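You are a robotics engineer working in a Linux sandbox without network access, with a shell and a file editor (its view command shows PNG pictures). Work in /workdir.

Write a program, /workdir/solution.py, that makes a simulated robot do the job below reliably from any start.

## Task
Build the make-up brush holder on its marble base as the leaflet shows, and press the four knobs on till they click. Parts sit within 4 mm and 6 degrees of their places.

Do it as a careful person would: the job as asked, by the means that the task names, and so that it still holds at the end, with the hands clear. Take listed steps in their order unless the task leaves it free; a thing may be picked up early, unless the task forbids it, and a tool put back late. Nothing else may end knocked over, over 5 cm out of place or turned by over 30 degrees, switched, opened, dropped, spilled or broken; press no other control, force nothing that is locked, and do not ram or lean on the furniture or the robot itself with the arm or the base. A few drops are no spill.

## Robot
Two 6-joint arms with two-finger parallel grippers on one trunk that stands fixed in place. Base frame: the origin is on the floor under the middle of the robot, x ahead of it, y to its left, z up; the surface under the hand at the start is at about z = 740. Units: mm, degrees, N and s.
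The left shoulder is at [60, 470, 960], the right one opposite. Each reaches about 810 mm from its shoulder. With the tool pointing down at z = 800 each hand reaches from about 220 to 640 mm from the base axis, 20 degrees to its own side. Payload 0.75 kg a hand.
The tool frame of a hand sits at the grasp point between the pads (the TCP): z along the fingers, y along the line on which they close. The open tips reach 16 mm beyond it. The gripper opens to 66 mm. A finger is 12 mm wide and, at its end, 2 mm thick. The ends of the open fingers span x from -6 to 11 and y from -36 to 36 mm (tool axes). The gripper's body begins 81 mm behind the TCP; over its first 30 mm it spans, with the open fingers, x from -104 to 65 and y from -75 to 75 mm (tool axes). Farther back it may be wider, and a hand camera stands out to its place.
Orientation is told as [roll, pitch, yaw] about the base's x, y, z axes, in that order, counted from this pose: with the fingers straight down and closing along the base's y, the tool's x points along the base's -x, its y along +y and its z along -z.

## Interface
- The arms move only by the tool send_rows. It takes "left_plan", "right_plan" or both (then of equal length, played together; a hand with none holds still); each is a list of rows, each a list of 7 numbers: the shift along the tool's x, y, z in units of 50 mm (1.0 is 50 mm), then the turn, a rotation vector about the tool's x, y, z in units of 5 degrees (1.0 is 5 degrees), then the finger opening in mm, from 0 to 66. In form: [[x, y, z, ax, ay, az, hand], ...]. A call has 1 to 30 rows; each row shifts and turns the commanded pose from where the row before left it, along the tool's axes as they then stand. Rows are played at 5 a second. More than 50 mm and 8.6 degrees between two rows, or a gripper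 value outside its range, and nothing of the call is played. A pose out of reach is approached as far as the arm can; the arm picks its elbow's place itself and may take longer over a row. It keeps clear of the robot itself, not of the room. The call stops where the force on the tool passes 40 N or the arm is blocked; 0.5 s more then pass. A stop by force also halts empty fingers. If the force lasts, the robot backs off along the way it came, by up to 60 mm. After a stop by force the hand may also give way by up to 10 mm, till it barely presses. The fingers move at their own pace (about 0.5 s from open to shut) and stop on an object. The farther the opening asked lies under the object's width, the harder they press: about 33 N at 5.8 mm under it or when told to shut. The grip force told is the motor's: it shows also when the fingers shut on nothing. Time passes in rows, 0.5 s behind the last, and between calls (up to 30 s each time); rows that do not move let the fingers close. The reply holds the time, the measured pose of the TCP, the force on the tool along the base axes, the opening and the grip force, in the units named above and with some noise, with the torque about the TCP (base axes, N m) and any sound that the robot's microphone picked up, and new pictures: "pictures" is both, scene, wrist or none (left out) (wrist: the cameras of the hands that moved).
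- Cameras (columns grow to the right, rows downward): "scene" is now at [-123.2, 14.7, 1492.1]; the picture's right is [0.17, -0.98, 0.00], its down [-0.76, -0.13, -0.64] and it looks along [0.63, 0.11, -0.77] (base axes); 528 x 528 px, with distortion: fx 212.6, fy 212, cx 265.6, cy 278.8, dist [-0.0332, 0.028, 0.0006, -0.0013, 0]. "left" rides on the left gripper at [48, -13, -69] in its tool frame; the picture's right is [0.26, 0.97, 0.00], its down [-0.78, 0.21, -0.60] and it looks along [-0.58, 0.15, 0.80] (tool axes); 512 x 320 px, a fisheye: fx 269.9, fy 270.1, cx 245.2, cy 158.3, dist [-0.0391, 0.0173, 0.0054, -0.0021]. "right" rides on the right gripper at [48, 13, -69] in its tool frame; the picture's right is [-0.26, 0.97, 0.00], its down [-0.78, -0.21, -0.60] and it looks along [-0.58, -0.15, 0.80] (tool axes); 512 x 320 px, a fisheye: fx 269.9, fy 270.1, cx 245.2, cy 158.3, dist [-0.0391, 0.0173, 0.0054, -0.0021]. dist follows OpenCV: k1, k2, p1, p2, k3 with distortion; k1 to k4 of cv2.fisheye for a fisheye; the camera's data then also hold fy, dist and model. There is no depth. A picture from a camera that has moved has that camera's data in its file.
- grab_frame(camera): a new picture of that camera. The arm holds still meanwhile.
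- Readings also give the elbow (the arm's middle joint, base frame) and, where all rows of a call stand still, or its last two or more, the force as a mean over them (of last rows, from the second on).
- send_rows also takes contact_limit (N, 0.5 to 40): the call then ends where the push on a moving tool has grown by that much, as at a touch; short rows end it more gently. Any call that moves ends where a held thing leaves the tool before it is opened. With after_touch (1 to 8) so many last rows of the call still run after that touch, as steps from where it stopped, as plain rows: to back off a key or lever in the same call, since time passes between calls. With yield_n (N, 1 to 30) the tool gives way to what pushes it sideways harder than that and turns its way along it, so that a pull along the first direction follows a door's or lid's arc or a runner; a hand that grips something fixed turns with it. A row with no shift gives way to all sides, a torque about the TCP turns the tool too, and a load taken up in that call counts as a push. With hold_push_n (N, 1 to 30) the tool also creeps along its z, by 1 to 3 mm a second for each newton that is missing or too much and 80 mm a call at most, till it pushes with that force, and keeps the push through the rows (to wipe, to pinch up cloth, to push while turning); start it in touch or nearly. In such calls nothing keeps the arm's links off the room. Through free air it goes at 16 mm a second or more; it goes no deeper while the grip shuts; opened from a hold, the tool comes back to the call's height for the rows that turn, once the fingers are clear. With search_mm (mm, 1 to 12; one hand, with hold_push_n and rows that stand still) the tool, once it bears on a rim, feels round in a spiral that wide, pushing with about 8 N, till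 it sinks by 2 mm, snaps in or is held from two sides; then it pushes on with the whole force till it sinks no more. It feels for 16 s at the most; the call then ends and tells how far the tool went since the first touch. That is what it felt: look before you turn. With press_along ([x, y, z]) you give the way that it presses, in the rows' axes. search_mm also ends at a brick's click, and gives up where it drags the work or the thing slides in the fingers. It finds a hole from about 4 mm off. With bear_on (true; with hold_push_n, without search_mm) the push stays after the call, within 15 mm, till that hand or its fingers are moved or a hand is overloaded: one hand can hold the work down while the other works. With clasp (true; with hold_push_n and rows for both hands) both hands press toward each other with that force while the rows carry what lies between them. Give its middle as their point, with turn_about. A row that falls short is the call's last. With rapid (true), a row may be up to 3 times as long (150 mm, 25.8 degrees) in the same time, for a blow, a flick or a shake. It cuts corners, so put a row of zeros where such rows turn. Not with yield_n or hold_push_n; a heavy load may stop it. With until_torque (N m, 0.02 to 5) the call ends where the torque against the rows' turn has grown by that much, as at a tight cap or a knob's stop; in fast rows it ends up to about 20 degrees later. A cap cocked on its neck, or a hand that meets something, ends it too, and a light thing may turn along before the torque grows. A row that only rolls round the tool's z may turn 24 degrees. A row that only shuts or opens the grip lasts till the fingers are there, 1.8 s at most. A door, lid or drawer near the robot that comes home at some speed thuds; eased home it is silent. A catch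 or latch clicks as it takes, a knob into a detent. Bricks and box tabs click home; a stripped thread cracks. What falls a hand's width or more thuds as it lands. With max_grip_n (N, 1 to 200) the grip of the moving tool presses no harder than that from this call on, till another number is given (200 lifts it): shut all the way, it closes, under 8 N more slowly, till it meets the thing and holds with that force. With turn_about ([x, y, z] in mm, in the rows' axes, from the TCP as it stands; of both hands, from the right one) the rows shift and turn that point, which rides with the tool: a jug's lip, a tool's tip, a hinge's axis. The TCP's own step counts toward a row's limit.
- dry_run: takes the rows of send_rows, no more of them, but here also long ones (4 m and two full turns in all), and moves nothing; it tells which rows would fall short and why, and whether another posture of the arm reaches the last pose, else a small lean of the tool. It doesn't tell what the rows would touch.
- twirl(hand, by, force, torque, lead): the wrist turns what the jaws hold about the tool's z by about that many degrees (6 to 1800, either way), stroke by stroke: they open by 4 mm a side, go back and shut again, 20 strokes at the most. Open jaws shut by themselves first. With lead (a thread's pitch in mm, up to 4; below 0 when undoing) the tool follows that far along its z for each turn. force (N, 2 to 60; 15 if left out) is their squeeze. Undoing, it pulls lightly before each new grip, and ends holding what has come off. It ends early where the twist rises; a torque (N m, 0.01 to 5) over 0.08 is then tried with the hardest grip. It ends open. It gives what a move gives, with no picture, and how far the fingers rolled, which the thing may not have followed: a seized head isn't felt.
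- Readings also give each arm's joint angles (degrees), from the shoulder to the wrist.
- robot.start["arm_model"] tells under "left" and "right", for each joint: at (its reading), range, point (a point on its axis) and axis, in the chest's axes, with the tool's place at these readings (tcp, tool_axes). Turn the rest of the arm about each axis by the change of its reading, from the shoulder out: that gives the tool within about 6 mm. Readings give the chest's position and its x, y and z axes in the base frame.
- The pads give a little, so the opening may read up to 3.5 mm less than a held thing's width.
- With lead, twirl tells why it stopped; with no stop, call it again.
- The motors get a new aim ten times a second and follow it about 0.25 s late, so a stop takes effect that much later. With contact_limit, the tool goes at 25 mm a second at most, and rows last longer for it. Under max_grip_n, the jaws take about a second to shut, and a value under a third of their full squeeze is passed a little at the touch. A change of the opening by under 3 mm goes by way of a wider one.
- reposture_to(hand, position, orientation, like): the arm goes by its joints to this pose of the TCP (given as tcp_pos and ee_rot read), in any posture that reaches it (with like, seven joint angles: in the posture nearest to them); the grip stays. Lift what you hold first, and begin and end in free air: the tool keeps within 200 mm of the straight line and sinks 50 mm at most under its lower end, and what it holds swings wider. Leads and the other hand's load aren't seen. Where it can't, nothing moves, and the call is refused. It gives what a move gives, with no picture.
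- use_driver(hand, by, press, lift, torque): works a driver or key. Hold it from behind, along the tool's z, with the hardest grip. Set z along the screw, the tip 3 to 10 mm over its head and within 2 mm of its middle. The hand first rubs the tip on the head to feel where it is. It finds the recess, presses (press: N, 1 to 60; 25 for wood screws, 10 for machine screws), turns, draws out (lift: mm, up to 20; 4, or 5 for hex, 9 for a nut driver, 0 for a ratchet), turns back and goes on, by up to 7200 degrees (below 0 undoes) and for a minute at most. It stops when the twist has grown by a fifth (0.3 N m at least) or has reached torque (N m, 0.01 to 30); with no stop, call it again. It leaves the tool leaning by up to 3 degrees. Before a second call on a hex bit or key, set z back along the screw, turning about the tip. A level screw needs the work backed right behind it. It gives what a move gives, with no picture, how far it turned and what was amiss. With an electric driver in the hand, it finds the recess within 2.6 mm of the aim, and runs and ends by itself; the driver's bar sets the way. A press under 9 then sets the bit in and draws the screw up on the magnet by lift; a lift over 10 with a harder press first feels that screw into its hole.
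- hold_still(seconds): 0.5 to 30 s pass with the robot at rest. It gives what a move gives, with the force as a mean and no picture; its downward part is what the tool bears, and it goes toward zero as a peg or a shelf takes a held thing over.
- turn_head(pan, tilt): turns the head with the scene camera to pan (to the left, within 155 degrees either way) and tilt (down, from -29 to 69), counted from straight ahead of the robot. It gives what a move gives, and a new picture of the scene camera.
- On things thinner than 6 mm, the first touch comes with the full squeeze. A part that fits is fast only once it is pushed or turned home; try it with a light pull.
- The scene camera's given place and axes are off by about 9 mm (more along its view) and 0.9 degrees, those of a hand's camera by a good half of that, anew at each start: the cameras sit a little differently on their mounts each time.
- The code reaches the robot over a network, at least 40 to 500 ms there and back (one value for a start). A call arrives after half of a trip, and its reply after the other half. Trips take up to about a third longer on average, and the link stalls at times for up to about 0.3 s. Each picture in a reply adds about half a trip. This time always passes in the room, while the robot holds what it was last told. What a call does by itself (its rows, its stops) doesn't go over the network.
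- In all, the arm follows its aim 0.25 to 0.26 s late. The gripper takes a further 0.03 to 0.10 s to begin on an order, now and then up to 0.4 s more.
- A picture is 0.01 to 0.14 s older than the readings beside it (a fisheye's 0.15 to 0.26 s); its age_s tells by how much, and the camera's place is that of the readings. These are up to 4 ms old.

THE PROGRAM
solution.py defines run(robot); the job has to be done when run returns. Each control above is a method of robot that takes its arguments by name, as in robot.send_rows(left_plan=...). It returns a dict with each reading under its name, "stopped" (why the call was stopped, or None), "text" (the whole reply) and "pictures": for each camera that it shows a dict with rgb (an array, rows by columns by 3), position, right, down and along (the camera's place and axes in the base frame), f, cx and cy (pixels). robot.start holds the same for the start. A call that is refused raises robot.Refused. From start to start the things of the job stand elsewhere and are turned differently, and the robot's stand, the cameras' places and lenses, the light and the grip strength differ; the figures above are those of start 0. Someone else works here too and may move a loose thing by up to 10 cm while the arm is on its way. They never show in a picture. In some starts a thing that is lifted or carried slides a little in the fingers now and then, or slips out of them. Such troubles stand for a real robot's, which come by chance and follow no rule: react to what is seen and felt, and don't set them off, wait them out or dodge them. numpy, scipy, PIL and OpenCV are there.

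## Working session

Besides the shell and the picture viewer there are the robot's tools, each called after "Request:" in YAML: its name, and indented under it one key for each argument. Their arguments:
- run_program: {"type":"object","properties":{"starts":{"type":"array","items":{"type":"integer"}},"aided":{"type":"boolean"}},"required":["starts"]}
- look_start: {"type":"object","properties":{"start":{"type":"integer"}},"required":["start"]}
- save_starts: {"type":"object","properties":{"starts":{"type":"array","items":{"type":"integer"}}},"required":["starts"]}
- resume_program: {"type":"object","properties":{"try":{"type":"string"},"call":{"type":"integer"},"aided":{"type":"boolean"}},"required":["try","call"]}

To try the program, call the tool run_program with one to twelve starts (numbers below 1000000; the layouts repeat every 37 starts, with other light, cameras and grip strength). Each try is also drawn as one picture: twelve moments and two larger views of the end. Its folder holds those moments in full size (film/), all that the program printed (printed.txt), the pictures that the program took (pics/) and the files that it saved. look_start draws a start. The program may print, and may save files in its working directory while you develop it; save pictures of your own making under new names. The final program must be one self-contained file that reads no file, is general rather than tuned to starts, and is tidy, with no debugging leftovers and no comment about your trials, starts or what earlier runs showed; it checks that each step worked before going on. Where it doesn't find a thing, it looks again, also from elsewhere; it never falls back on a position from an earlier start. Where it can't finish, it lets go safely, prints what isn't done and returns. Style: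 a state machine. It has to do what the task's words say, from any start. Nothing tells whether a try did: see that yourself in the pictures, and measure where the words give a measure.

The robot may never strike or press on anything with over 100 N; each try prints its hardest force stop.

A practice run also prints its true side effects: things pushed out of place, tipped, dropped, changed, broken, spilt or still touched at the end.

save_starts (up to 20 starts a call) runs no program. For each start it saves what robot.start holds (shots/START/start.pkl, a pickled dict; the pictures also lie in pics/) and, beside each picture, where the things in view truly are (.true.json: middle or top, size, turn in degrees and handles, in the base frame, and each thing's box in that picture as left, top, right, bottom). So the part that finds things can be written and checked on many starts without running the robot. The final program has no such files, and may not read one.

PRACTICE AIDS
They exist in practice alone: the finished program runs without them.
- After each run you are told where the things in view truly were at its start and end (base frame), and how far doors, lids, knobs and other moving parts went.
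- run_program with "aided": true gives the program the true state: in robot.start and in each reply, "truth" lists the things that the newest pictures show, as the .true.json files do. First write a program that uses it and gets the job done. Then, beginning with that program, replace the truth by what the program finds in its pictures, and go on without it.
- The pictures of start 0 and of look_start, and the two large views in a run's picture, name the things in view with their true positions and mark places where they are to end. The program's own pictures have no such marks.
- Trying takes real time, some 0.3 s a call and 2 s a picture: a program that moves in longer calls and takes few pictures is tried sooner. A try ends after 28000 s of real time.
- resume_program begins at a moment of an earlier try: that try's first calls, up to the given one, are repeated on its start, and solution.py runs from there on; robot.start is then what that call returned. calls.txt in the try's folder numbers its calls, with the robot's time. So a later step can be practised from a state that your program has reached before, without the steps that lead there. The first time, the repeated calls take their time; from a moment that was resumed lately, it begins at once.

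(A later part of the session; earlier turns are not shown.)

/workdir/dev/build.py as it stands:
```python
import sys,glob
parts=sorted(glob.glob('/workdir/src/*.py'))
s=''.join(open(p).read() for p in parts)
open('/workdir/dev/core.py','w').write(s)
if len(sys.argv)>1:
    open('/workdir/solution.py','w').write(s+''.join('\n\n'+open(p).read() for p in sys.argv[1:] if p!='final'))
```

```bash
cd /workdir; awk '/^\[42[2-9] /{p=1} /^\[46[0-9] /{p=0} p' runs/033_start198/log.txt | cut -c1-150 | grep -v "== survey\|== place_base" | head -40; echo ...;  awk '/^\[53[0-9] /{p=1} /^\[59[0-9] /{p=0} p' runs/033_start198/log.txt | cut -c1-150 | grep -v "== place_base\|hover\|press" | tail -32; echo ---; for s in 197 203 204; do grep -B3 -A7 "out of reach" runs/033_start$s/log.txt | cut -c1-130 | grep -v "== survey\|== place_base"| head -12; echo; done
```

```text
[422 589s] look [ 0.3  2.8  1.   0.2 -0.2 -0.1] [0.2 0.3 0.2] [ 0.   0.3  0.1 -0.2  0.1 -0.4] [-0.2 -0.2  0.8  0.2  1.4  0.2]
[422 589s] == release top frame 1
[425 594s] == check
       v132 marbl  l:0.76/19 r:0.61/3; top  l:0.60/46 r:0.66/35;
   left at [ 0.3  1.   0.8 -0.1 -0.  -0.1]
[427 596s] == fetch
[427 596s] pick knob right [555.6 -50.9 749. ] lean 0 tilt 32
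       v134 knob ABSENT r!0.16/7 r!0.29/9 r!0.22/8 r!0.12/4 r!0.22/6 r!0.25/7;
[430 603s] TROUBLE Gone('the knob is not where it should be')
[430 603s] == recover
[435 614s] note_knobs [ 336. -247.] [ 293. -210.] [551. -36.] [ 682. -295.]
[435 614s] == fetch
[435 614s] TROUBLE Trouble('the knob or its seat is out of reach')
[435 614s] == recover
[438 619s] note_knobs [ 336. -247.] [ 293. -210.] [552. -37.] [ 685. -290.]
[438 619s] == fetch
[438 619s] == shove
[438 619s] TROUBLE Trouble('there is no room to take the knob')
[438 619s] == recover
[439 622s] note_knobs [ 336. -247.] [ 293. -210.] [ 685. -289.]
[439 622s] == fetch
[439 622s] pick knob right [ 685.2 -289.5  740. ] lean 0 tilt 32
       v138 knob  r:0.74/9; knob  r:0.64/8 r!0.24/12 r!0.20/14 r!0.34/11 r!0.31/10 r!0.30/9;
[451 640s] == carry
       v140 marbl  l:0.74/18 r!0.00/0; knob  r:0.47/6 l:0.65/5; top  l:0.64/35 r:0.84/21;
[454 646s] look [-0.2  0.1 21.2  0.  -0.3  0.1] [0.5 0.3 0.3] [ 0.6  0.4  0.7 -0.   0.  -0. ]
[454 646s] == seat knob 0
[455 647s] hover [ 0.8 -1.7 13.9 -0.1 -0.   0.2]
       v142 marbl  l:0.71/18 r!0.00/0; knob  r:0.41/6 l:0.61/4 r:0.41/6 l:0.62/4 r:0.45/7 l:0.63/4; top  l:0.65/34 r:0.81/22;
[456 648s] look [ 0.8 -1.8 13.7 -0.2 -0.   0.3] [0.5 0.3 0.3] [ 0.7  0.4  0.6 -0.   0.  -0. ]
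...
[563 789s] note_knobs
[566 793s] note_knobs
[569 796s] note_knobs
[572 800s] note_knobs
[572 800s] TROUBLE Trouble('a part was not found')
[572 800s] == recover
[572 800s] == survey
[575 803s] note_knobs
[578 807s] note_knobs
[583 812s] note_knobs
[586 816s] note_knobs
[589 818s] note_knobs [555. -39.]
[589 818s] == fetch
[589 818s] pick knob right [555.1 -39.5 749. ] lean 0 tilt 32
       v186 knob  r:0.69/7 r!0.14/10 r!0.30/11 r!0.37/7 r!0.15/6 r!0.34/10; knob  r:0.61/7 r!0.23/11 r!0.31/10 r!0.29/9 r!0.33/11 r!0.32/11;
[601 838s] == carry
       v188 marbl  l:0.66/19 r:0.74/8; knob  r:0.52/7 l:0.64/5; top  l:0.61/39 r:0.59/25;
[604 844s] look [-1.8 -1.3 22.4 -1.   0.8 -0.3] [0.4 0.4 0.3] [ 0.1 -0.2  0.8 -0.1 -0.1  0.2]
[604 844s] == seat knob 0
       v190 marbl  l:0.69/19 r:0.72/9; knob  r:0.52/7 l:0.67/4; top  l:0.61/39 r:0.64/21;
[606 846s] look [ 0.1 -0.2 12.2 -0.1  0.1 -0.2] [0.4 0.4 0.3] [ 0.2 -0.3  0.8 -0.  -0.   0.3]
[610 851s] HEARD snap STOP None
       v192 marbl  l:0.67/19 r:0.72/9; knob  r:0.48/6 l:0.69/4; top  l:0.62/36 r:0.68/12;
[611 852s] look [-0.2  0.6  1.4  0.2  0.3  0.2] [0.4 0.4 0.3] [ 0.2  0.2  0.7 -0.  -0.   0.2]
[611 852s] == release knob 1
[614 856s] == check
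       v194 marbl  l:0.71/19 r:0.75/9; knob  l:0.69/9 r:0.73/9;
   left at [ 0.   0.3  1.2 -0.   0.   0. ]
[616 860s] == survey
[616 860s] == fetch
[616 860s] == finish
[620 869s] END cpu 59
---
[486 753s] == fetch
[486 753s] TROUBLE Trouble('the knob or its seat is out of reach')
[486 753s] == recover
[491 763s] note_knobs [344. -93.] [ 396. -163.] [656.  90.] [ 654. -208.]
[491 763s] == fetch
[491 763s] pick knob left [656.3  89.6 740. ] lean 0 tilt 39
       v138 knob ABSENT l!0.07/8 l!0.15/12 l!0.08/12 l!0.09/9 l!0.08/8 l!0.04/9;

[430 683s] == fetch
[430 683s] TROUBLE Trouble('the knob or its seat is out of reach')
[430 683s] == recover
[435 693s] note_knobs [ 461. -191.] [ 394. -227.] [ 302. -335.] [ 594. -446.]
[435 693s] == fetch
[435 693s] pick knob right [ 460.9 -191.4  749. ] lean 0 tilt 25
       v136 knob  r:0.77/9; knob  r:0.78/9;

[435 616s] == fetch
[435 616s] TROUBLE Trouble('the knob or its seat is out of reach')
[435 616s] == recover
[440 630s] note_knobs [401. -40.] [444.  41.] [ 347. -274.] [ 524. -298.]
[440 630s] == fetch
[440 630s] pick knob right [ 347.  -273.6  749. ] lean 0 tilt 25
       v134 knob  r:0.67/7 r!0.09/13 r!0.08/11 r!0.05/9 r!0.07/9 r!0.10/8; knob  r:0.63/9 r!0.17/14 r!0.29/9 r!0.27/9 r!0.19/9 r:0
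```

```bash
cd /workdir; cat tmp/lint.py | head -30; python tmp/lint.py; python dev/build.py final; wc solution.py; sed -n 1,60p solution.py; grep -n "#" solution.py | grep -v "# ------" | cut -c1-170; grep -n "open(\|print(\|pickle\|imwrite\|truth\|sleep" solution.py
```

```text
import ast,re,glob,collections
src=''.join(open(f).read() for f in sorted(glob.glob('/workdir/src/*.py')))
for f in sorted(glob.glob('/workdir/src/*.py')):
    for n,l in enumerate(open(f),1):
        if len(l.rstrip('\n'))>120:print(f[13:],n,len(l)-1,l.strip())
t=ast.parse(src)
loads=collections.Counter(n.id for n in ast.walk(t) if isinstance(n,ast.Name) and isinstance(n.ctx,ast.Load))
attrs=collections.Counter(n.attr for n in ast.walk(t) if isinstance(n,ast.Attribute) and isinstance(n.ctx,ast.Load))
for n in ast.walk(t):
    if isinstance(n,(ast.FunctionDef,ast.ClassDef)) and not loads[n.name] and not attrs[n.name] and not n.name.startswith('__'):print('unused def',n.name)
    if isinstance(n,ast.Name) and isinstance(n.ctx,ast.Store) and not loads[n.id] and not attrs[n.id] and n.id!='_':print('unused name',n.id)
    if isinstance(n,ast.Attribute) and isinstance(n.ctx,ast.Store) and not attrs[n.attr]:print('unused attr',n.attr)
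    if isinstance(n,(ast.Import,ast.ImportFrom)):
        for a in n.names:
            if not loads[a.asname or a.name]:print('unused import',a.name)
    if isinstance(n,ast.FunctionDef):
        used={m.id for m in ast.walk(n) if isinstance(m,ast.Name) and isinstance(m.ctx,ast.Load)}
        for a in n.args.args:
            if a.arg not in used and a.arg!='self':print('unused arg',n.name,a.arg)
        for m in ast.walk(n):
            if isinstance(m,ast.Name) and isinstance(m.ctx,ast.Store) and m.id not in used and m.id!='_':print('unused local',n.name,m.id)
  2665  15854 124936 solution.py
"""Builds the make-up brush holder: dividers, posts, panes, frame and knobs on the marble base."""
import contextlib
import heapq
import itertools

import cv2
import numpy as np
from scipy.spatial import ConvexHull
from scipy.spatial.transform import Rotation

# ---------------------------------------------------------------- geometry

TABLE_Z = 740.0
DOWN = np.diag([-1.0, 1.0, -1.0])
UP = np.array([0.0, 0.0, 1.0])
RAD = np.pi / 180


def turn(vec):
    """Rotation matrix of a rotation vector in degrees."""
    return cv2.Rodrigues(np.asarray(vec, float) * RAD)[0]


def turn_of(R):
    """Rotation vector, in degrees, of a rotation matrix."""
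    return Rotation.from_matrix(R).as_rotvec(degrees=True)


def frame(pos=(0, 0, 0), R=None, yaw=0.0):
    T = np.eye(4)
    T[:3, :3] = turn([0, 0, yaw]) if R is None else R
    T[:3, 3] = pos
    return T


def inverse(T):
    return frame(-T[:3, :3].T @ T[:3, 3], T[:3, :3].T)


def apply(T, points):
    return np.asarray(points, float) @ T[:3, :3].T + T[:3, 3]


def twist(v):
    return frame(v[:3], turn(v[3:6]))


def twist_of(T):
    return np.r_[T[:3, 3], turn_of(T[:3, :3])]


def shifted(T, d):
    return frame(T[:3, 3] + d, T[:3, :3])


def about(point, vec):
    """A turn about a point."""
    return frame(point, turn(vec)) @ frame(-np.asarray(point, float))


153:# How the logarithm of (red, green, blue) changes on stepping off a material.
164:GOLD, PINK, GREEN, GREY, PALE, WOOD = range(6)  # the colours that are told apart
180:        self.colour, self.faint = colour, faint  # faint is the contrast of an edge that only just shows
181:        self.rows = np.zeros((0, 20))  # point, tangent, two face normals, two contrasts, share, step
182:        self.dots = np.zeros((0, 5))  # point, colour, weight
393:DECK = block_shape(((-300, -620, 800), (188, 620, 835)))  # the plate that the arms stand on
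399:# One finger: x and z as in the tool's frame, y outward from its tip's inner face.
1328:# Rise, pull towards the shoulder, and the share of the way at each end that does nothing else.
1467:STEEP_TILTS = (-75, -60, -53, 46, 53, 60, 75, 90)  # for parts that lie on their sides
1468:FLAT_TILTS = (-135, -120, -105, -90, 105, 120, 135)  # for those that can only be moved to a better place
1568:                if kind is KNOB:  # pressing it takes room over the deck
1663:REST_LEAN = 19.0  # how far the white divider can lean in its groove
1664:RAMP = 30.0  # how far the teal divider is tilted to catch it
1665:ASIDE = 9.5  # how far off the white one's middle it does so
1778:            travel(self.hand, poses[1])  # this arm may have been in the other's way
2145:# Where the hands look from: x, y, heading and tilt.
2185:    # What is known
2224:    # Looking round
2314:    # The states
2479:            if norm(f.watcher.camera.place() - f.lookout) > 40:  # it has had to give way
2620:        if not lost.placed and lost.origin is None and lost.parent is not None:  # its holder may have been mistaken
2661:        print(f"Not done ({self.trouble}): " + ", ".join(left) if left else "The holder is built.")
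```

```bash
cd /workdir; sed -n 178,392p src/g_fit.py
```

```text
                self.press(raised(-depth) @ X, step=9, push=force * unit(way))
            if self.height(corner) < rim - 1.6:
                return True
            if (apply(self.pose(), corner) - apply(X, corner)) @ unit(way) > 2.5:
                break
        return False

    def find_slot(self, slot, corner, tilt, inset, aside):
        """Rests the low corner of a rolled plate beside a slot and draws it across. True if it dropped in."""
        def pose(offset, height):
            return slot @ corner_pose(corner, (tilt, 8), np.array([inset, offset]), height)

        self.hover(pose(aside, 2.5), corner, 1.0)
        self.press(pose(aside, -2))
        return self.drag(pose(0, 0), corner, corner[1] * slot[:3, 1], 3.2)


def seat_white(f, attempt):
    """One end goes into the groove and slides home; then the other end comes down."""
    end = np.array([38.5 * f.held_end(), 0, 0])
    if f.lowest() < GROOVE_DEPTH + 1:
        f.lift(GROOVE_DEPTH + 6)
    if not f.find_slot(raised(GROOVE_DEPTH), end + (0, PLATE_HALF * (-1) ** attempt, 0), 4, 3, 2.3 + attempt // 2 % 2):
        return False
    f.press(corner_pose(end, (4, 0), -1, -0.5), corner_pose(end, (0, 0), -1, -2), step=2, push=0.6 * unit(end))
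    f.press(raised(-3))
    return True


def lean_white(f):
    """The white divider cannot stand by itself: it is leant as far as its groove allows, so that it does not topple."""
    way = -f.towards_arm(1)
    f.press(frame(R=turn([way * (REST_LEAN - 3), 0, 0])) @ raised(-2), step=4)
    return frame(R=turn([way * REST_LEAN, 0, 0]))


def white_lean(f):
    return np.degrees(np.arcsin(f.over(f.mates[0], 80)[0] / 80))


def astride(lean, height, tilt, aside, off=0.0):
    """The teal divider, tilted, with the mouth of its slot at a height on a leaning white one."""
    return frame(R=turn([0, lean, 0])) @ frame((off, aside, height), turn([0, tilt - lean, 0]))


def expect_lean(f, lean):
    white, = f.mates
    white.put(f.base, f.seat @ frame(R=turn([0, lean, 0])) @ inverse(f.seat) @ white.seat, SEAT_DOUBTS[WHITE][0])


def holds_white(f):
    return norm(f.pose()[[0, 2], 3]) < 78.3 and abs(white_lean(f)) < 12


def catch_white(f, attempt):
    """The tilted lower edge is a ramp along which the white divider's top slides into the slot.

    It keeps well aside of the white divider's own slot, which would let that one fall back.
    """
    way, aside = np.sign(white_lean(f)), ASIDE * f.towards_arm(1)
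    off = -way * (2.0, 0.7, 3.0)[attempt % 3]
    f.hover(astride(white_lean(f), 87, way * RAMP, 1.7 * aside, off), slack=3.7)
    f.look()
    f.hover(astride(white_lean(f), 84, way * RAMP, 1.7 * aside, off), slack=0.7)
    f.press(astride(white_lean(f), 78.5, way * RAMP, 1.7 * aside, off))
    f.press(astride(way * 5, 77, way * RAMP, aside), step=2)
    f.press(astride(way * 5, 75, way * 5, aside), step=5)
    expect_lean(f, np.degrees(np.arcsin(f.pose()[0, 3] / 76)))
    f.look()
    if not holds_white(f):
        lean = way * REST_LEAN
        f.press(astride(lean, 78.5, lean, aside), astride(lean, 87, lean, aside), step=2)
        expect_lean(f, lean)


def seat_teal(f, attempt):
    """Its slot takes the white divider by the top edge and stands it up; then the slots meet, and down it goes."""
    if f.height() > 60:
        if not holds_white(f):
            catch_white(f, attempt)
        if not holds_white(f):
            return False
        lean, aside = 0.6 * white_lean(f), ASIDE * f.towards_arm(1)
        f.press(astride(lean, 66, lean, aside), astride(0, 44, 0, aside), step=3)
        expect_lean(f, 0)
        f.look()
    if f.height() > 37:
        if not f.find_slot(raised(40), np.array([0, -PLATE_HALF * f.towards_arm(1), 40]), 0, 0, 1.8 + attempt % 3):
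            return False
        f.press(raised(32), step=2)
        f.press(raised(9), step=3)
    end = np.array([38.5 * f.held_end(), 0, 0])
    for swing in (0, 1.5, 2.5):
        def pose(inset, height, tilt, k):
            return frame(yaw=swing * np.sin(0.75 * k)) @ corner_pose(end, (tilt, 0), inset, height)

        f.press(pose(0.5, GROOVE_DEPTH + 1, 1, 0))
        steps = np.linspace(0, 1, 14 if swing else 5)[1:]
        f.trace([pose(0.5, 4 - 5 * t, 1, 17 * t) for t in steps]
                + [pose(-0.5, -1 - 2 * t, 1 - t, 17 * t) for t in steps])
        f.press(raised(-4))
        if f.seated():
            return True
    return False


def seat_post(f, attempt):
    """The lowest corner goes in first and slides into the socket's corner; then the post is stood up."""
    wrist = unit(apply(inverse(f.world()), backed(f.hand.pose(), Chain.HAND)[:3, 3])[:2])
    things = f.rig.obstacles(f.part)

    def merit(corner):
        T = f.tool(corner_pose(corner, (6, 6), 0, SOCKET_DEPTH))
        return corner[:2] @ wrist + 2 * min(ease(f.hand, T), 8) + 3 * min(room(T, f.hand.width, things), 4)

    corner = sorted(square(POST_HALF, 0, (POST_HALF,)), key=merit, reverse=True)[attempt % 3 == 2]

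    def pose(inset, height, tilt=6):
        return frame(stray(attempt)) @ corner_pose(corner, (tilt, tilt), inset, SOCKET_DEPTH + height)

    if f.height() < SOCKET_DEPTH + 2:
        f.lift(SOCKET_DEPTH + 5)
    f.hover(pose(3.2, 3), corner, 1.0)
    f.press(pose(3.2, -3.5))
    if not f.drag(pose(-0.5, 0), corner, corner, 4) and f.height(corner) > SOCKET_DEPTH - 3.5:
        return False
    f.press(pose(-1.2, -8, 3), step=2, push=0.6 * unit(corner))
    f.press(raised(3), raised(-2.5), step=2)
    return True


def seat_pane(f, attempt):
    """One corner goes into a post's groove, then the other; then the pane slides down."""
    end = np.array([39.5 * f.held_end(), 0, 0])

    def tops():
        return sorted((f.over(post, POST_BODY) for post in f.mates), key=lambda top: top[0])

    def mouth():
        first, second = tops()
        return frame((first + second) / 2 + POST_TOP * UP, yaw=bearing(second - first))

    def pose(inset, height, tilt, yaw=0.0):
        return mouth() @ about(end, (0, 0, yaw)) @ corner_pose(end, (tilt, 0), inset, height)

    if f.lowest() < POST_TOP + 1:
        f.lift(POST_TOP + 6)
    if f.height() > POST_TOP + 12:
        f.hover(pose(0.3, 21, 0), end, 1.0)
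        f.hover(pose(0.7, 3, 3), end, 1.0)
        f.look()
    if attempt % 3 < 2:
        f.hover(pose(0.7, 2.5, 3), end, 0.5)
        f.press(pose(0.7, -4.5, 3))
    else:
        f.find_slot(mouth(), end + (0, PLATE_HALF * (-1) ** attempt, 0), 3, 0.7, 1.8)
    if f.height(end) > POST_TOP - 1.8:
        return False
    for yaw in (0, 0.7, -0.7):
        f.press(pose(-0.6, -4, 3, yaw), pose(-0.6, -6.5, 0, yaw), step=1)
        if f.height() < POST_TOP - 3:
            break
        f.press(pose(0, -4, 4.5))
    else:
        return False
    f.press(raised(62), step=3)
    f.look()
    if norm(np.subtract(*tops())) > 2 * PITCH + 2.6:
        return False
    for height in (44, 26, 10, -3):
        f.press(raised(height), step=4.5)
        if f.height() > max(height, 0) + 5:
            return False
    return True


def slip_over(f, pins, attempt):
    """Lowers a part with holes onto pins whose middle is given by a function. True if it went on."""
    entry = f.kind.entry
    if f.height() < entry + 2:
        f.lift(entry + 4)
    if not attempt:
        f.hover(frame(pins() + (entry + 3) * UP), slack=1.2)
        f.look()
    middle = pins() + stray(attempt)
    f.hover(frame(middle + (entry + 3) * UP), slack=0.7)
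    f.press(frame(middle + (entry - 7) * UP))
    if f.height() > entry - 4:
        f.trace([frame(middle + (k / 9 * np.cos(k), k / 9 * np.sin(k), entry - 7)) for k in range(19)])
    if f.height() > entry - 4:
        return False
    f.press(frame(pins() - 3 * UP), step=2)
    return True


def seat_frame(f, attempt):
    return slip_over(f, lambda: np.mean([f.over(post, POST_HEIGHT) for post in f.mates], 0), attempt)


def seat_knob(f, attempt):
    """The knob goes over the pin that stands out of the frame, and is pressed till it clicks."""
    def pin():
        holes = apply(f.pose(f.mates[0]), square(PITCH, 0, (PITCH,))) * (1, 1, 0)
        return min(holes, key=norm)

    if not f.clicked() and not slip_over(f, pin, attempt):
        return False
    for force in (3, 6, 10, 15):
        if not f.clicked():
            f.press(frame(pin() - 3 * UP), push=-force * UP)
    return True


ROUTINES = {WHITE: seat_white, TEAL: seat_teal, POST: seat_post, PANE: seat_pane, FRAME: seat_frame, KNOB: seat_knob}
```

```bash
cd /workdir; cp solution.py /tmp/final_034.py; md5sum solution.py
```

```text
2762a23147ab661e3de6ad532c11b9c5  solution.py
```

Request:
run_program:
  starts: [20,21,22,23,24,25,26,27,28,29,30,31]

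```text
start 20: the program ran to its end; ended at 862 s after 609 calls; force stops 0; side effects: none; picture: runs/034_start20/film.png
truly, at the start (base frame, mm): marble base middle [562.0, 61.0, 748.0], turned -24.0 degrees; pink pane middle [419.0, 416.0, 795.0], turned 14.0 degrees; pink pane middle [428.0, 378.0, 795.0], turned 14.0 degrees; pink pane middle [438.0, 339.0, 795.0], turned 14.0 degrees; pink pane middle [447.0, 300.0, 795.0], turned 14.0 degrees; white divider middle [457.0, 261.0, 793.0], turned 14.0 degrees; teal divider middle [466.0, 222.0, 793.0], turned 14.0 degrees; grooved post middle [535.0, -81.0, 808.0], turned -90.0 degrees; grooved post middle [535.0, -137.0, 808.0], turned -90.0 degrees; grooved post middle [535.0, -193.0, 808.0], turned -90.0 degrees; grooved post middle [535.0, -249.0, 808.0], turned -90.0 degrees; top frame middle [435.0, -110.0, 764.0], turned -90.0 degrees; pearl knob middle [431.0, 78.0, 749.0], turned 169.0 degrees; pearl knob middle [327.0, -177.0, 749.0], turned -81.0 degrees; pearl knob middle [273.0, -52.0, 749.0], turned -26.0 degrees; pane board middle [443.0, 318.0, 752.0], turned -76.0 degrees
truly, at the end (base frame, mm): marble base middle [347.0, 75.0, 748.0], turned -21.0 degrees; pink pane middle [307.0, 92.0, 799.0], turned -111.0 degrees; pink pane middle [363.0, 117.0, 799.0], turned -21.0 degrees; pink pane middle [332.0, 34.0, 799.0], turned -22.0 degrees; pink pane middle [389.0, 59.0, 799.0], turned -111.0 degrees; white divider middle [347.0, 74.0, 793.0], turned -21.0 degrees; teal divider middle [347.0, 75.0, 793.0], turned 69.0 degrees; grooved post middle [404.0, 101.0, 801.0], turned -21.0 degrees; grooved post middle [322.0, 133.0, 801.0], turned -21.0 degrees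; grooved post middle [372.0, 18.0, 801.0], turned -21.0 degrees; grooved post middle [291.0, 50.0, 801.0], turned -111.0 degrees; top frame middle [347.0, 75.0, 844.0], turned -111.0 degrees; pearl knob middle [291.0, 50.0, 856.0], turned 120.0 degrees; pearl knob middle [372.0, 18.0, 856.0], turned 89.0 degrees; pearl knob middle [404.0, 100.0, 856.0], turned -141.0 degrees; pearl knob middle [322.0, 133.0, 856.0], turned -108.0 degrees
The holder is built.

start 21: the program ran to its end; ended at 976 s after 565 calls; force stops 0; side effects: none; picture: runs/034_start21/film.png
truly, at the start (base frame, mm): marble base middle [330.0, 115.0, 748.0], turned 105.0 degrees; pink pane middle [449.0, 470.0, 795.0], turned -7.0 degrees; pink pane middle [444.0, 430.0, 795.0], turned -7.0 degrees; pink pane middle [439.0, 390.0, 795.0], turned -7.0 degrees; pink pane middle [434.0, 350.0, 795.0], turned -7.0 degrees; white divider middle [429.0, 311.0, 793.0], turned -7.0 degrees; teal divider middle [424.0, 271.0, 793.0], turned -7.0 degrees; grooved post middle [485.0, -31.0, 808.0], turned -90.0 degrees; grooved post middle [485.0, -87.0, 808.0], turned -90.0 degrees; grooved post middle [485.0, -143.0, 808.0], turned -90.0 degrees; grooved post middle [485.0, -199.0, 808.0], turned -90.0 degrees; top frame middle [385.0, -60.0, 764.0], turned -90.0 degrees; pearl knob middle [352.0, -278.0, 749.0], turned -154.0 degrees; pearl knob middle [533.0, -144.0, 749.0], turned -101.0 degrees; pearl knob middle [552.0, 45.0, 749.0], turned 59.0 degrees; pearl knob middle [349.0, -342.0, 749.0], turned -142.0 degrees
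truly, at the end (base frame, mm): marble base middle [295.0, 69.0, 748.0], turned 106.0 degrees; pink pane middle [283.0, 111.0, 799.0], turned 16.0 degrees; pink pane middle [253.0, 58.0, 799.0], turned -74.0 degrees; pink pane middle [337.0, 81.0, 799.0], turned -74.0 degrees; pink pane middle [308.0, 27.0, 799.0], turned 16.0 degrees; white divider middle [295.0, 69.0, 793.0], turned -74.0 degrees; teal divider middle [295.0, 69.0, 793.0], turned -164.0 degrees; grooved post middle [325.0, 124.0, 801.0], turned 16.0 degrees; grooved post middle [240.0, 99.0, 801.0], turned 16.0 degrees; grooved post middle [349.0, 39.0, 801.0], turned -73.0 degrees; grooved post middle [265.0, 15.0, 801.0], turned -74.0 degrees; top frame middle [294.0, 69.0, 844.0], turned 16.0 degrees; pearl knob middle [325.0, 124.0, 856.0], turned 143.0 degrees; pearl knob middle [240.0, 99.0, 856.0], turned 72.0 degrees; pearl knob middle [349.0, 39.0, 856.0], turned 7.0 degrees; pearl knob middle [265.0, 15.0, 856.0], turned -95.0 degrees
The holder is built.

start 22: the program ran to its end; ended at 1582 s after 1006 calls; force stops 0; side effects: none; picture: runs/034_start22/film.png
truly, at the start (base frame, mm): marble base middle [489.0, 58.0, 748.0], turned -76.0 degrees; pink pane middle [410.0, 406.0, 795.0], turned 3.0 degrees; pink pane middle [412.0, 366.0, 795.0], turned 3.0 degrees; pink pane middle [414.0, 326.0, 795.0], turned 3.0 degrees; pink pane middle [416.0, 286.0, 795.0], turned 3.0 degrees; white divider middle [419.0, 246.0, 793.0], turned 3.0 degrees; teal divider middle [421.0, 206.0, 793.0], turned 3.0 degrees; grooved post middle [535.0, -81.0, 808.0], turned -90.0 degrees; grooved post middle [535.0, -137.0, 808.0], turned -90.0 degrees; grooved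 post middle [535.0, -193.0, 808.0], turned -90.0 degrees; grooved post middle [535.0, -249.0, 808.0], turned -90.0 degrees; top frame middle [435.0, -110.0, 764.0], turned -90.0 degrees; pearl knob middle [705.0, -287.0, 749.0], turned 21.0 degrees; pearl knob middle [374.0, 41.0, 749.0], turned 16.0 degrees; pearl knob middle [303.0, 4.0, 749.0], turned -133.0 degrees; pearl knob middle [670.0, -200.0, 749.0], turned -73.0 degrees
truly, at the end (base frame, mm): marble base middle [321.0, 43.0, 748.0], turned -74.0 degrees; pink pane middle [309.0, 85.0, 799.0], turned 16.0 degrees; pink pane middle [279.0, 30.0, 799.0], turned -74.0 degrees; pink pane middle [363.0, 54.0, 799.0], turned -74.0 degrees; pink pane middle [333.0, 0.0, 799.0], turned 16.0 degrees; white divider middle [322.0, 42.0, 793.0], turned -74.0 degrees; teal divider middle [322.0, 43.0, 793.0], turned -164.0 degrees; grooved post middle [352.0, 97.0, 801.0], turned 16.0 degrees; grooved post middle [267.0, 73.0, 801.0], turned 16.0 degrees; grooved post middle [376.0, 12.0, 801.0], turned -74.0 degrees; grooved post middle [291.0, -12.0, 801.0], turned -74.0 degrees; top frame middle [321.0, 42.0, 844.0], turned 16.0 degrees; pearl knob middle [705.0, -287.0, 749.0], turned 21.0 degrees; pearl knob middle [295.0, -99.0, 749.0], turned 56.0 degrees; pearl knob middle [314.0, -148.0, 749.0], turned -13.0 degrees; pearl knob middle [678.0, -200.0, 749.0], turned -70.0 degrees
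Not done (the knob would not go in): knob, knob, knob, knob

start 23: the program ran to its end; ended at 926 s after 659 calls; force stops 0; side effects: none; picture: runs/034_start23/film.png
truly, at the start (base frame, mm): marble base middle [430.0, 106.0, 748.0], turned -118.0 degrees; pink pane middle [429.0, 459.0, 795.0], turned -6.0 degrees; pink pane middle [425.0, 419.0, 795.0], turned -6.0 degrees; pink pane middle [421.0, 379.0, 795.0], turned -6.0 degrees; pink pane middle [416.0, 339.0, 795.0], turned -6.0 degrees; white divider middle [412.0, 300.0, 793.0], turned -6.0 degrees; teal divider middle [408.0, 260.0, 793.0], turned -6.0 degrees; grooved post middle [538.0, -44.0, 808.0], turned -92.0 degrees; grooved post middle [536.0, -100.0, 808.0], turned -92.0 degrees; grooved post middle [533.0, -156.0, 808.0], turned -92.0 degrees; grooved post middle [531.0, -212.0, 808.0], turned -92.0 degrees; top frame middle [437.0, -70.0, 764.0], turned -92.0 degrees; pearl knob middle [442.0, -249.0, 758.0], turned -40.0 degrees; pearl knob middle [695.0, -200.0, 749.0], turned -94.0 degrees; pearl knob middle [272.0, 29.0, 749.0], turned -104.0 degrees; pane board middle [418.0, 358.0, 752.0], turned -96.0 degrees
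truly, at the end (base frame, mm): marble base middle [308.0, 99.0, 748.0], turned -113.0 degrees; pink pane middle [267.0, 116.0, 799.0], turned -113.0 degrees; pink pane middle [326.0, 139.0, 799.0], turned -23.0 degrees; pink pane middle [291.0, 58.0, 799.0], turned -23.0 degrees; pink pane middle [349.0, 82.0, 799.0], turned -113.0 degrees; white divider middle [309.0, 99.0, 793.0], turned -23.0 degrees; teal divider middle [308.0, 98.0, 793.0], turned 67.0 degrees; grooved post middle [366.0, 122.0, 801.0], turned -23.0 degrees; grooved post middle [284.0, 157.0, 801.0], turned -23.0 degrees; grooved post middle [331.0, 41.0, 801.0], turned -23.0 degrees; grooved post middle [250.0, 75.0, 801.0], turned -24.0 degrees; top frame middle [308.0, 99.0, 844.0], turned -113.0 degrees; pearl knob middle [331.0, 41.0, 856.0], turned -36.0 degrees; pearl knob middle [284.0, 157.0, 856.0], turned -109.0 degrees; pearl knob middle [366.0, 122.0, 856.0], turned -17.0 degrees; pearl knob middle [250.0, 75.0, 856.0], turned -128.0 degrees
The holder is built.

start 24: the program ran to its end; ended at 806 s after 568 calls; force stops 0; side effects: none; picture: runs/034_start24/film.png
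truly, at the start (base frame, mm): marble base middle [372.0, 59.0, 748.0], turned -35.0 degrees; pink pane middle [511.0, 402.0, 795.0], turned -14.0 degrees; pink pane middle [501.0, 363.0, 795.0], turned -14.0 degrees; pink pane middle [491.0, 324.0, 795.0], turned -14.0 degrees; pink pane middle [481.0, 285.0, 795.0], turned -14.0 degrees; white divider middle [472.0, 247.0, 793.0], turned -14.0 degrees; teal divider middle [462.0, 208.0, 793.0], turned -14.0 degrees; grooved post middle [533.0, -109.0, 808.0], turned -97.0 degrees; grooved post middle [526.0, -165.0, 808.0], turned -97.0 degrees; grooved post middle [519.0, -220.0, 808.0], turned -97.0 degrees; grooved post middle [512.0, -276.0, 808.0], turned -97.0 degrees; top frame middle [430.0, -125.0, 764.0], turned -97.0 degrees; pearl knob middle [644.0, -124.0, 749.0], turned -71.0 degrees; pearl knob middle [393.0, -281.0, 758.0], turned 178.0 degrees; pearl knob middle [661.0, -251.0, 749.0], turned 164.0 degrees; pearl knob middle [600.0, 128.0, 749.0], turned 156.0 degrees
truly, at the end (base frame, mm): marble base middle [371.0, 58.0, 748.0], turned -36.0 degrees; pink pane middle [335.0, 84.0, 799.0], turned -126.0 degrees; pink pane middle [397.0, 94.0, 799.0], turned -36.0 degrees; pink pane middle [346.0, 22.0, 799.0], turned -36.0 degrees; pink pane middle [407.0, 32.0, 799.0], turned -126.0 degrees; white divider middle [372.0, 58.0, 793.0], turned -35.0 degrees; teal divider middle [371.0, 58.0, 793.0], turned 54.0 degrees; grooved post middle [361.0, 120.0, 801.0], turned -36.0 degrees; grooved post middle [433.0, 69.0, 801.0], turned -36.0 degrees; grooved post middle [310.0, 48.0, 801.0], turned 55.0 degrees; grooved post middle [381.0, -3.0, 801.0], turned -126.0 degrees; top frame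 middle [370.0, 58.0, 844.0], turned -126.0 degrees; pearl knob middle [361.0, 120.0, 856.0], turned -107.0 degrees; pearl knob middle [433.0, 69.0, 856.0], turned 141.0 degrees; pearl knob middle [310.0, 48.0, 856.0], turned 149.0 degrees; pearl knob middle [381.0, -3.0, 856.0], turned 180.0 degrees
The holder is built.

start 25: the program ran to its end; ended at 1114 s after 637 calls; force stops 0; side effects: none; picture: runs/034_start25/film.png
truly, at the start (base frame, mm): marble base middle [465.0, 90.0, 748.0], turned -99.0 degrees; pink pane middle [493.0, 422.0, 795.0], turned 3.0 degrees; pink pane middle [495.0, 382.0, 795.0], turned 3.0 degrees; pink pane middle [497.0, 342.0, 795.0], turned 3.0 degrees; pink pane middle [499.0, 302.0, 795.0], turned 3.0 degrees; white divider middle [500.0, 262.0, 793.0], turned 3.0 degrees; teal divider middle [502.0, 222.0, 793.0], turned 3.0 degrees; grooved post middle [535.0, -81.0, 808.0], turned -90.0 degrees; grooved post middle [535.0, -137.0, 808.0], turned -90.0 degrees; grooved post middle [535.0, -193.0, 808.0], turned -90.0 degrees; grooved post middle [535.0, -249.0, 808.0], turned -90.0 degrees; top frame middle [435.0, -110.0, 764.0], turned -90.0 degrees; pearl knob middle [531.0, -13.0, 749.0], turned -104.0 degrees; pearl knob middle [364.0, 71.0, 749.0], turned -84.0 degrees; pearl knob middle [296.0, 82.0, 749.0], turned -179.0 degrees; pearl knob middle [598.0, -317.0, 749.0], turned -64.0 degrees
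truly, at the end (base frame, mm): marble base middle [345.0, 43.0, 748.0], turned -98.0 degrees; pink pane middle [351.0, 86.0, 799.0], turned -8.0 degrees; pink pane middle [301.0, 49.0, 799.0], turned -98.0 degrees; pink pane middle [389.0, 36.0, 799.0], turned -98.0 degrees; pink pane middle [339.0, -1.0, 799.0], turned -8.0 degrees; white divider middle [345.0, 43.0, 793.0], turned -98.0 degrees; teal divider middle [345.0, 43.0, 793.0], turned 172.0 degrees; grooved post middle [395.0, 80.0, 801.0], turned -8.0 degrees; grooved post middle [307.0, 93.0, 801.0], turned -8.0 degrees; grooved post middle [382.0, -7.0, 801.0], turned 82.0 degrees; grooved post middle [295.0, 5.0, 801.0], turned -98.0 degrees; top frame middle [344.0, 43.0, 844.0], turned -8.0 degrees; pearl knob middle [395.0, 80.0, 856.0], turned -83.0 degrees; pearl knob middle [295.0, 5.0, 856.0], turned -63.0 degrees; pearl knob middle [382.0, -7.0, 856.0], turned 63.0 degrees; pearl knob middle [307.0, 93.0, 856.0], turned -3.0 degrees
The holder is built.

start 26: the program ran to its end; ended at 937 s after 576 calls; force stops 0; side effects: none; picture: runs/034_start26/film.png
truly, at the start (base frame, mm): marble base middle [408.0, 76.0, 748.0], turned -177.0 degrees; pink pane middle [507.0, 397.0, 795.0], turned -21.0 degrees; pink pane middle [493.0, 360.0, 795.0], turned -21.0 degrees; pink pane middle [478.0, 322.0, 795.0], turned -21.0 degrees; pink pane middle [464.0, 285.0, 795.0], turned -21.0 degrees; white divider middle [449.0, 248.0, 793.0], turned -21.0 degrees; teal divider middle [435.0, 211.0, 793.0], turned -21.0 degrees; grooved post middle [585.0, -81.0, 808.0], turned -90.0 degrees; grooved post middle [585.0, -137.0, 808.0], turned -90.0 degrees; grooved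 post middle [585.0, -193.0, 808.0], turned -90.0 degrees; grooved post middle [585.0, -249.0, 808.0], turned -90.0 degrees; top frame middle [485.0, -110.0, 764.0], turned -90.0 degrees; pearl knob middle [489.0, -188.0, 758.0], turned -179.0 degrees; pearl knob middle [578.0, -346.0, 749.0], turned 155.0 degrees; pearl knob middle [422.0, -237.0, 758.0], turned 21.0 degrees; pearl knob middle [332.0, -133.0, 749.0], turned -139.0 degrees
truly, at the end (base frame, mm): marble base middle [370.0, 45.0, 748.0], turned 177.0 degrees; pink pane middle [373.0, 89.0, 799.0], turned -4.0 degrees; pink pane middle [327.0, 48.0, 799.0], turned -93.0 degrees; pink pane middle [414.0, 43.0, 799.0], turned -93.0 degrees; pink pane middle [368.0, 1.0, 799.0], turned -4.0 degrees; white divider middle [370.0, 45.0, 793.0], turned -93.0 degrees; teal divider middle [371.0, 45.0, 793.0], turned 177.0 degrees; grooved post middle [417.0, 87.0, 801.0], turned -3.0 degrees; grooved post middle [329.0, 92.0, 801.0], turned -3.0 degrees; grooved post middle [412.0, -1.0, 801.0], turned -3.0 degrees; grooved post middle [324.0, 4.0, 801.0], turned -3.0 degrees; top frame middle [370.0, 45.0, 844.0], turned -3.0 degrees; pearl knob middle [329.0, 92.0, 856.0], turned 159.0 degrees; pearl knob middle [324.0, 4.0, 856.0], turned 73.0 degrees; pearl knob middle [412.0, -1.0, 856.0], turned -20.0 degrees; pearl knob middle [417.0, 87.0, 856.0], turned 179.0 degrees
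The holder is built.

start 27: the program ran to its end; ended at 952 s after 622 calls; force stops 0; side effects: none; picture: runs/034_start27/film.png
truly, at the start (base frame, mm): marble base middle [519.0, 118.0, 748.0], turned -91.0 degrees; pink pane middle [480.0, 459.0, 795.0], turned -6.0 degrees; pink pane middle [476.0, 419.0, 795.0], turned -6.0 degrees; pink pane middle [471.0, 380.0, 795.0], turned -6.0 degrees; pink pane middle [467.0, 340.0, 795.0], turned -6.0 degrees; white divider middle [462.0, 300.0, 793.0], turned -6.0 degrees; teal divider middle [458.0, 261.0, 793.0], turned -6.0 degrees; grooved post middle [430.0, -36.0, 808.0], turned -99.0 degrees; grooved post middle [421.0, -91.0, 808.0], turned -99.0 degrees; grooved post middle [412.0, -147.0, 808.0], turned -99.0 degrees; grooved post middle [404.0, -202.0, 808.0], turned -99.0 degrees; top frame middle [327.0, -49.0, 764.0], turned -99.0 degrees; pearl knob middle [302.0, 95.0, 749.0], turned -141.0 degrees; pearl knob middle [568.0, 25.0, 749.0], turned -174.0 degrees; pearl knob middle [653.0, -187.0, 749.0], turned 164.0 degrees; pearl knob middle [530.0, -46.0, 749.0], turned 46.0 degrees
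truly, at the end (base frame, mm): marble base middle [275.0, 114.0, 748.0], turned -102.0 degrees; pink pane middle [285.0, 157.0, 799.0], turned -12.0 degrees; pink pane middle [233.0, 124.0, 799.0], turned -102.0 degrees; pink pane middle [318.0, 105.0, 799.0], turned -102.0 degrees; pink pane middle [267.0, 71.0, 799.0], turned -12.0 degrees; white divider middle [276.0, 113.0, 793.0], turned -12.0 degrees; teal divider middle [276.0, 114.0, 793.0], turned 78.0 degrees; grooved post middle [309.0, 61.0, 801.0], turned -102.0 degrees; grooved post middle [223.0, 80.0, 801.0], turned -101.0 degrees; grooved post middle [328.0, 148.0, 801.0], turned 167.0 degrees; grooved post middle [242.0, 166.0, 801.0], turned 78.0 degrees; top frame middle [276.0, 114.0, 844.0], turned 168.0 degrees; pearl knob middle [223.0, 80.0, 856.0], turned -73.0 degrees; pearl knob middle [309.0, 61.0, 856.0], turned 74.0 degrees; pearl knob middle [328.0, 148.0, 856.0], turned -148.0 degrees; pearl knob middle [242.0, 166.0, 856.0], turned 35.0 degrees
The holder is built.

start 28: the program ran to its end; ended at 882 s after 597 calls; force stops 0; side effects: none; picture: runs/034_start28/film.png
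truly, at the start (base frame, mm): marble base middle [335.0, 73.0, 748.0], turned 31.0 degrees; pink pane middle [394.0, 416.0, 795.0], turned 14.0 degrees; pink pane middle [404.0, 377.0, 795.0], turned 14.0 degrees; pink pane middle [413.0, 338.0, 795.0], turned 14.0 degrees; pink pane middle [423.0, 300.0, 795.0], turned 14.0 degrees; white divider middle [433.0, 261.0, 793.0], turned 14.0 degrees; teal divider middle [443.0, 222.0, 793.0], turned 14.0 degrees; grooved post middle [535.0, -81.0, 808.0], turned -90.0 degrees; grooved post middle [535.0, -137.0, 808.0], turned -90.0 degrees; grooved post middle [535.0, -193.0, 808.0], turned -90.0 degrees; grooved post middle [535.0, -249.0, 808.0], turned -90.0 degrees; top frame middle [435.0, -110.0, 764.0], turned -90.0 degrees; pearl knob middle [291.0, -55.0, 749.0], turned -10.0 degrees; pearl knob middle [594.0, 101.0, 749.0], turned 137.0 degrees; pearl knob middle [440.0, -330.0, 749.0], turned 59.0 degrees; post board middle [463.0, -165.0, 751.0], turned -90.0 degrees
truly, at the end (base frame, mm): marble base middle [335.0, 72.0, 748.0], turned 32.0 degrees; pink pane middle [313.0, 110.0, 799.0], turned 32.0 degrees; pink pane middle [298.0, 48.0, 799.0], turned -58.0 degrees; pink pane middle [373.0, 95.0, 799.0], turned -58.0 degrees; pink pane middle [359.0, 35.0, 799.0], turned 32.0 degrees; white divider middle [336.0, 72.0, 793.0], turned -58.0 degrees; teal divider middle [336.0, 72.0, 793.0], turned -148.0 degrees; grooved post middle [349.0, 133.0, 801.0], turned -57.0 degrees; grooved post middle [396.0, 58.0, 801.0], turned -58.0 degrees; grooved post middle [275.0, 86.0, 801.0], turned -59.0 degrees; grooved post middle [321.0, 11.0, 801.0], turned -58.0 degrees; top frame middle [335.0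, 72.0, 844.0], turned -149.0 degrees; pearl knob middle [321.0, 11.0, 856.0], turned -148.0 degrees; pearl knob middle [275.0, 86.0, 856.0], turned 81.0 degrees; pearl knob middle [396.0, 58.0, 856.0], turned 70.0 degrees; pearl knob middle [349.0, 133.0, 856.0], turned 12.0 degrees
The holder is built.

start 29: the program ran to its end; ended at 912 s after 611 calls; force stops 0; side effects: none; picture: runs/034_start29/film.png
truly, at the start (base frame, mm): marble base middle [449.0, 114.0, 748.0], turned -169.0 degrees; pink pane middle [507.0, 468.0, 795.0], turned -10.0 degrees; pink pane middle [500.0, 428.0, 795.0], turned -10.0 degrees; pink pane middle [493.0, 389.0, 795.0], turned -10.0 degrees; pink pane middle [486.0, 349.0, 795.0], turned -10.0 degrees; white divider middle [479.0, 310.0, 793.0], turned -10.0 degrees; teal divider middle [472.0, 271.0, 793.0], turned -10.0 degrees; grooved post middle [535.0, -31.0, 808.0], turned -90.0 degrees; grooved post middle [535.0, -87.0, 808.0], turned -90.0 degrees; grooved post middle [535.0, -143.0, 808.0], turned -90.0 degrees; grooved post middle [535.0, -199.0, 808.0], turned -90.0 degrees; top frame middle [435.0, -60.0, 764.0], turned -90.0 degrees; pearl knob middle [456.0, -308.0, 749.0], turned 13.0 degrees; pearl knob middle [685.0, -145.0, 749.0], turned 21.0 degrees; pearl knob middle [597.0, -3.0, 749.0], turned -156.0 degrees; pearl knob middle [320.0, 59.0, 749.0], turned 98.0 degrees
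truly, at the end (base frame, mm): marble base middle [320.0, 95.0, 748.0], turned 166.0 degrees; pink pane middle [278.0, 106.0, 799.0], turned -104.0 degrees; pink pane middle [331.0, 138.0, 799.0], turned -13.0 degrees; pink pane middle [310.0, 52.0, 799.0], turned -13.0 degrees; pink pane middle [363.0, 85.0, 799.0], turned -103.0 degrees; white divider middle [320.0, 95.0, 793.0], turned -14.0 degrees; teal divider middle [320.0, 95.0, 793.0], turned 76.0 degrees; grooved post middle [373.0, 128.0, 801.0], turned -14.0 degrees; grooved post middle [288.0, 149.0, 801.0], turned -13.0 degrees; grooved post middle [353.0, 42.0, 801.0], turned -13.0 degrees; grooved post middle [267.0, 63.0, 801.0], turned -104.0 degrees; top frame middle [320.0, 95.0, 844.0], turned -104.0 degrees; pearl knob middle [268.0, 63.0, 856.0], turned -50.0 degrees; pearl knob middle [373.0, 128.0, 856.0], turned 96.0 degrees; pearl knob middle [353.0, 42.0, 856.0], turned -100.0 degrees; pearl knob middle [288.0, 149.0, 856.0], turned -50.0 degrees
The holder is built.

start 30: the program ran to its end; ended at 1248 s after 869 calls; force stops 2, the hardest at 40 N; side effects: bh knob3 on the floor; picture: runs/034_start30/film.png
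truly, at the start (base frame, mm): marble base middle [321.0, 143.0, 748.0], turned 179.0 degrees; pink pane middle [523.0, 457.0, 795.0], turned 1.0 degrees; pink pane middle [524.0, 417.0, 795.0], turned 1.0 degrees; pink pane middle [524.0, 377.0, 795.0], turned 1.0 degrees; pink pane middle [525.0, 337.0, 795.0], turned 1.0 degrees; white divider middle [526.0, 297.0, 793.0], turned 1.0 degrees; teal divider middle [527.0, 257.0, 793.0], turned 1.0 degrees; grooved post middle [535.0, -31.0, 808.0], turned -90.0 degrees; grooved post middle [535.0, -87.0, 808.0], turned -90.0 degrees; grooved post middle [535.0, -143.0, 808.0], turned -90.0 degrees; grooved post middle [535.0, -199.0, 808.0], turned -90.0 degrees; top frame middle [435.0, -60.0, 764.0], turned -90.0 degrees; pearl knob middle [299.0, -22.0, 749.0], turned 11.0 degrees; pearl knob middle [472.0, 27.0, 749.0], turned -125.0 degrees; pearl knob middle [520.0, 41.0, 749.0], turned -117.0 degrees; pane board middle [525.0, 356.0, 752.0], turned -89.0 degrees
truly, at the end (base frame, mm): marble base middle [318.0, 98.0, 748.0], turned 161.0 degrees; pink pane middle [276.0, 112.0, 799.0], turned -109.0 degrees; pink pane middle [332.0, 140.0, 799.0], turned -19.0 degrees; pink pane middle [304.0, 57.0, 799.0], turned -19.0 degrees; pink pane middle [359.0, 84.0, 799.0], turned -109.0 degrees; white divider middle [318.0, 98.0, 793.0], turned -19.0 degrees; teal divider middle [318.0, 98.0, 793.0], turned 71.0 degrees; grooved post middle [373.0, 126.0, 801.0], turned -19.0 degrees; grooved post middle [290.0, 155.0, 801.0], turned -19.0 degrees; grooved post middle [345.0, 42.0, 801.0], turned -19.0 degrees; grooved post middle [262.0, 71.0, 801.0], turned -19.0 degrees; top frame middle [317.0,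 99.0, 844.0], turned -109.0 degrees; pearl knob middle [262.0, 71.0, 858.0], turned 33.0 degrees; pearl knob middle [345.0, 42.0, 856.0], turned 177.0 degrees; pearl knob middle [373.0, 126.0, 856.0], turned 14.0 degrees; pane board middle [525.0, 356.0, 752.0], turned -89.0 degrees
Not done (a part was not found): knob, a knob's click

start 31: the program ran to its end; ended at 786 s after 528 calls; force stops 0; side effects: none; picture: runs/034_start31/film.png
truly, at the start (base frame, mm): marble base middle [420.0, 111.0, 748.0], turned 167.0 degrees; pink pane middle [470.0, 462.0, 795.0], turned -20.0 degrees; pink pane middle [456.0, 424.0, 795.0], turned -20.0 degrees; pink pane middle [442.0, 387.0, 795.0], turned -20.0 degrees; pink pane middle [428.0, 349.0, 795.0], turned -20.0 degrees; white divider middle [415.0, 312.0, 793.0], turned -20.0 degrees; teal divider middle [401.0, 274.0, 793.0], turned -20.0 degrees; grooved post middle [485.0, -31.0, 808.0], turned -90.0 degrees; grooved post middle [485.0, -87.0, 808.0], turned -90.0 degrees; grooved post middle [485.0, -143.0, 808.0], turned -90.0 degrees; grooved post middle [485.0, -199.0, 808.0], turned -90.0 degrees; top frame middle [385.0, -60.0, 764.0], turned -90.0 degrees; pearl knob middle [650.0, -342.0, 749.0], turned -134.0 degrees; pearl knob middle [463.0, -316.0, 749.0], turned 91.0 degrees; pearl knob middle [605.0, -65.0, 749.0], turned 174.0 degrees; pearl knob middle [394.0, -342.0, 749.0], turned -148.0 degrees
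truly, at the end (base frame, mm): marble base middle [297.0, 95.0, 748.0], turned 167.0 degrees; pink pane middle [307.0, 138.0, 799.0], turned -13.0 degrees; pink pane middle [254.0, 105.0, 799.0], turned -103.0 degrees; pink pane middle [340.0, 85.0, 799.0], turned -103.0 degrees; pink pane middle [287.0, 52.0, 799.0], turned -13.0 degrees; white divider middle [297.0, 95.0, 793.0], turned -103.0 degrees; teal divider middle [297.0, 95.0, 793.0], turned 167.0 degrees; grooved post middle [350.0, 128.0, 801.0], turned -13.0 degrees; grooved post middle [264.0, 148.0, 801.0], turned -13.0 degrees; grooved post middle [330.0, 42.0, 801.0], turned -13.0 degrees; grooved post middle [244.0, 62.0, 801.0], turned -103.0 degrees; top frame middle [297.0, 95.0, 844.0], turned -103.0 degrees; pearl knob middle [264.0, 149.0, 856.0], turned -54.0 degrees; pearl knob middle [244.0, 62.0, 856.0], turned 53.0 degrees; pearl knob middle [350.0, 128.0, 856.0], turned -129.0 degrees; pearl knob middle [330.0, 42.0, 856.0], turned 126.0 degrees
The holder is built.
```

```bash
cd /workdir; ls runs/034_start22 runs/034_start22/pics | head -20; ls runs/034_start22/pics | wc -l; head -c 900 runs/034_start22/calls.txt; echo; grep -n -i "stop\|snap\|pop\|thud" runs/034_start30/calls.txt | cut -c1-260 | head -20
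```

```text
runs/034_start22:
calls.txt
film
film.png
pics
printed.txt
solution.py

runs/034_start22/pics:
000_left.json
000_left.png
000_right.json
000_right.png
000_scene.json
000_scene.png
007_left.json
007_left.png
009_left.json
009_left.png
012_left.json
528
1 1.6 s reposture_to
2 3.1 s reposture_to
3 3.3 s dry_run
4 4.7 s send_rows
5 6.2 s send_rows
6 7.1 s send_rows
7 9.2 s send_rows
8 10.1 s send_rows
9 11.8 s send_rows
10 12.7 s send_rows
11 14.2 s send_rows
12 15.2 s dry_run
13 17.9 s send_rows
14 18.8 s send_rows
15 19.4 s dry_run
16 22.2 s send_rows
17 22.4 s dry_run
18 23.7 s send_rows
19 25.2 s send_rows
20 26.1 s send_rows
21 27.8 s send_rows
22 28.7 s send_rows
23 30.4 s send_rows
24 31.3 s send_rows
25 32.8 s send_rows
26 33.3 s dry_run
27 36.0 s send_rows
28 37.0 s send_rows
29 37.8 s dry_run
30 38.9 s send_rows
31 39.8 s send_rows
32 40.3 s dry_run
33 43.1 s send_rows
34 44.0 s send_rows
35 44.5 s dry_run
36 47.2 s send_rows
37 48.1 s send_rows
38 49.9 s dry_run
39 53.6 s send_rows
40 54.6 s send_rows
41 56.4 s send_rows
42 57.3 s send_rows
43 59.3 s send_rows
44 60.8 s send_rows
45 62.9 s send_rows
46 63.1 s dry_run
47 65.9 s 
```

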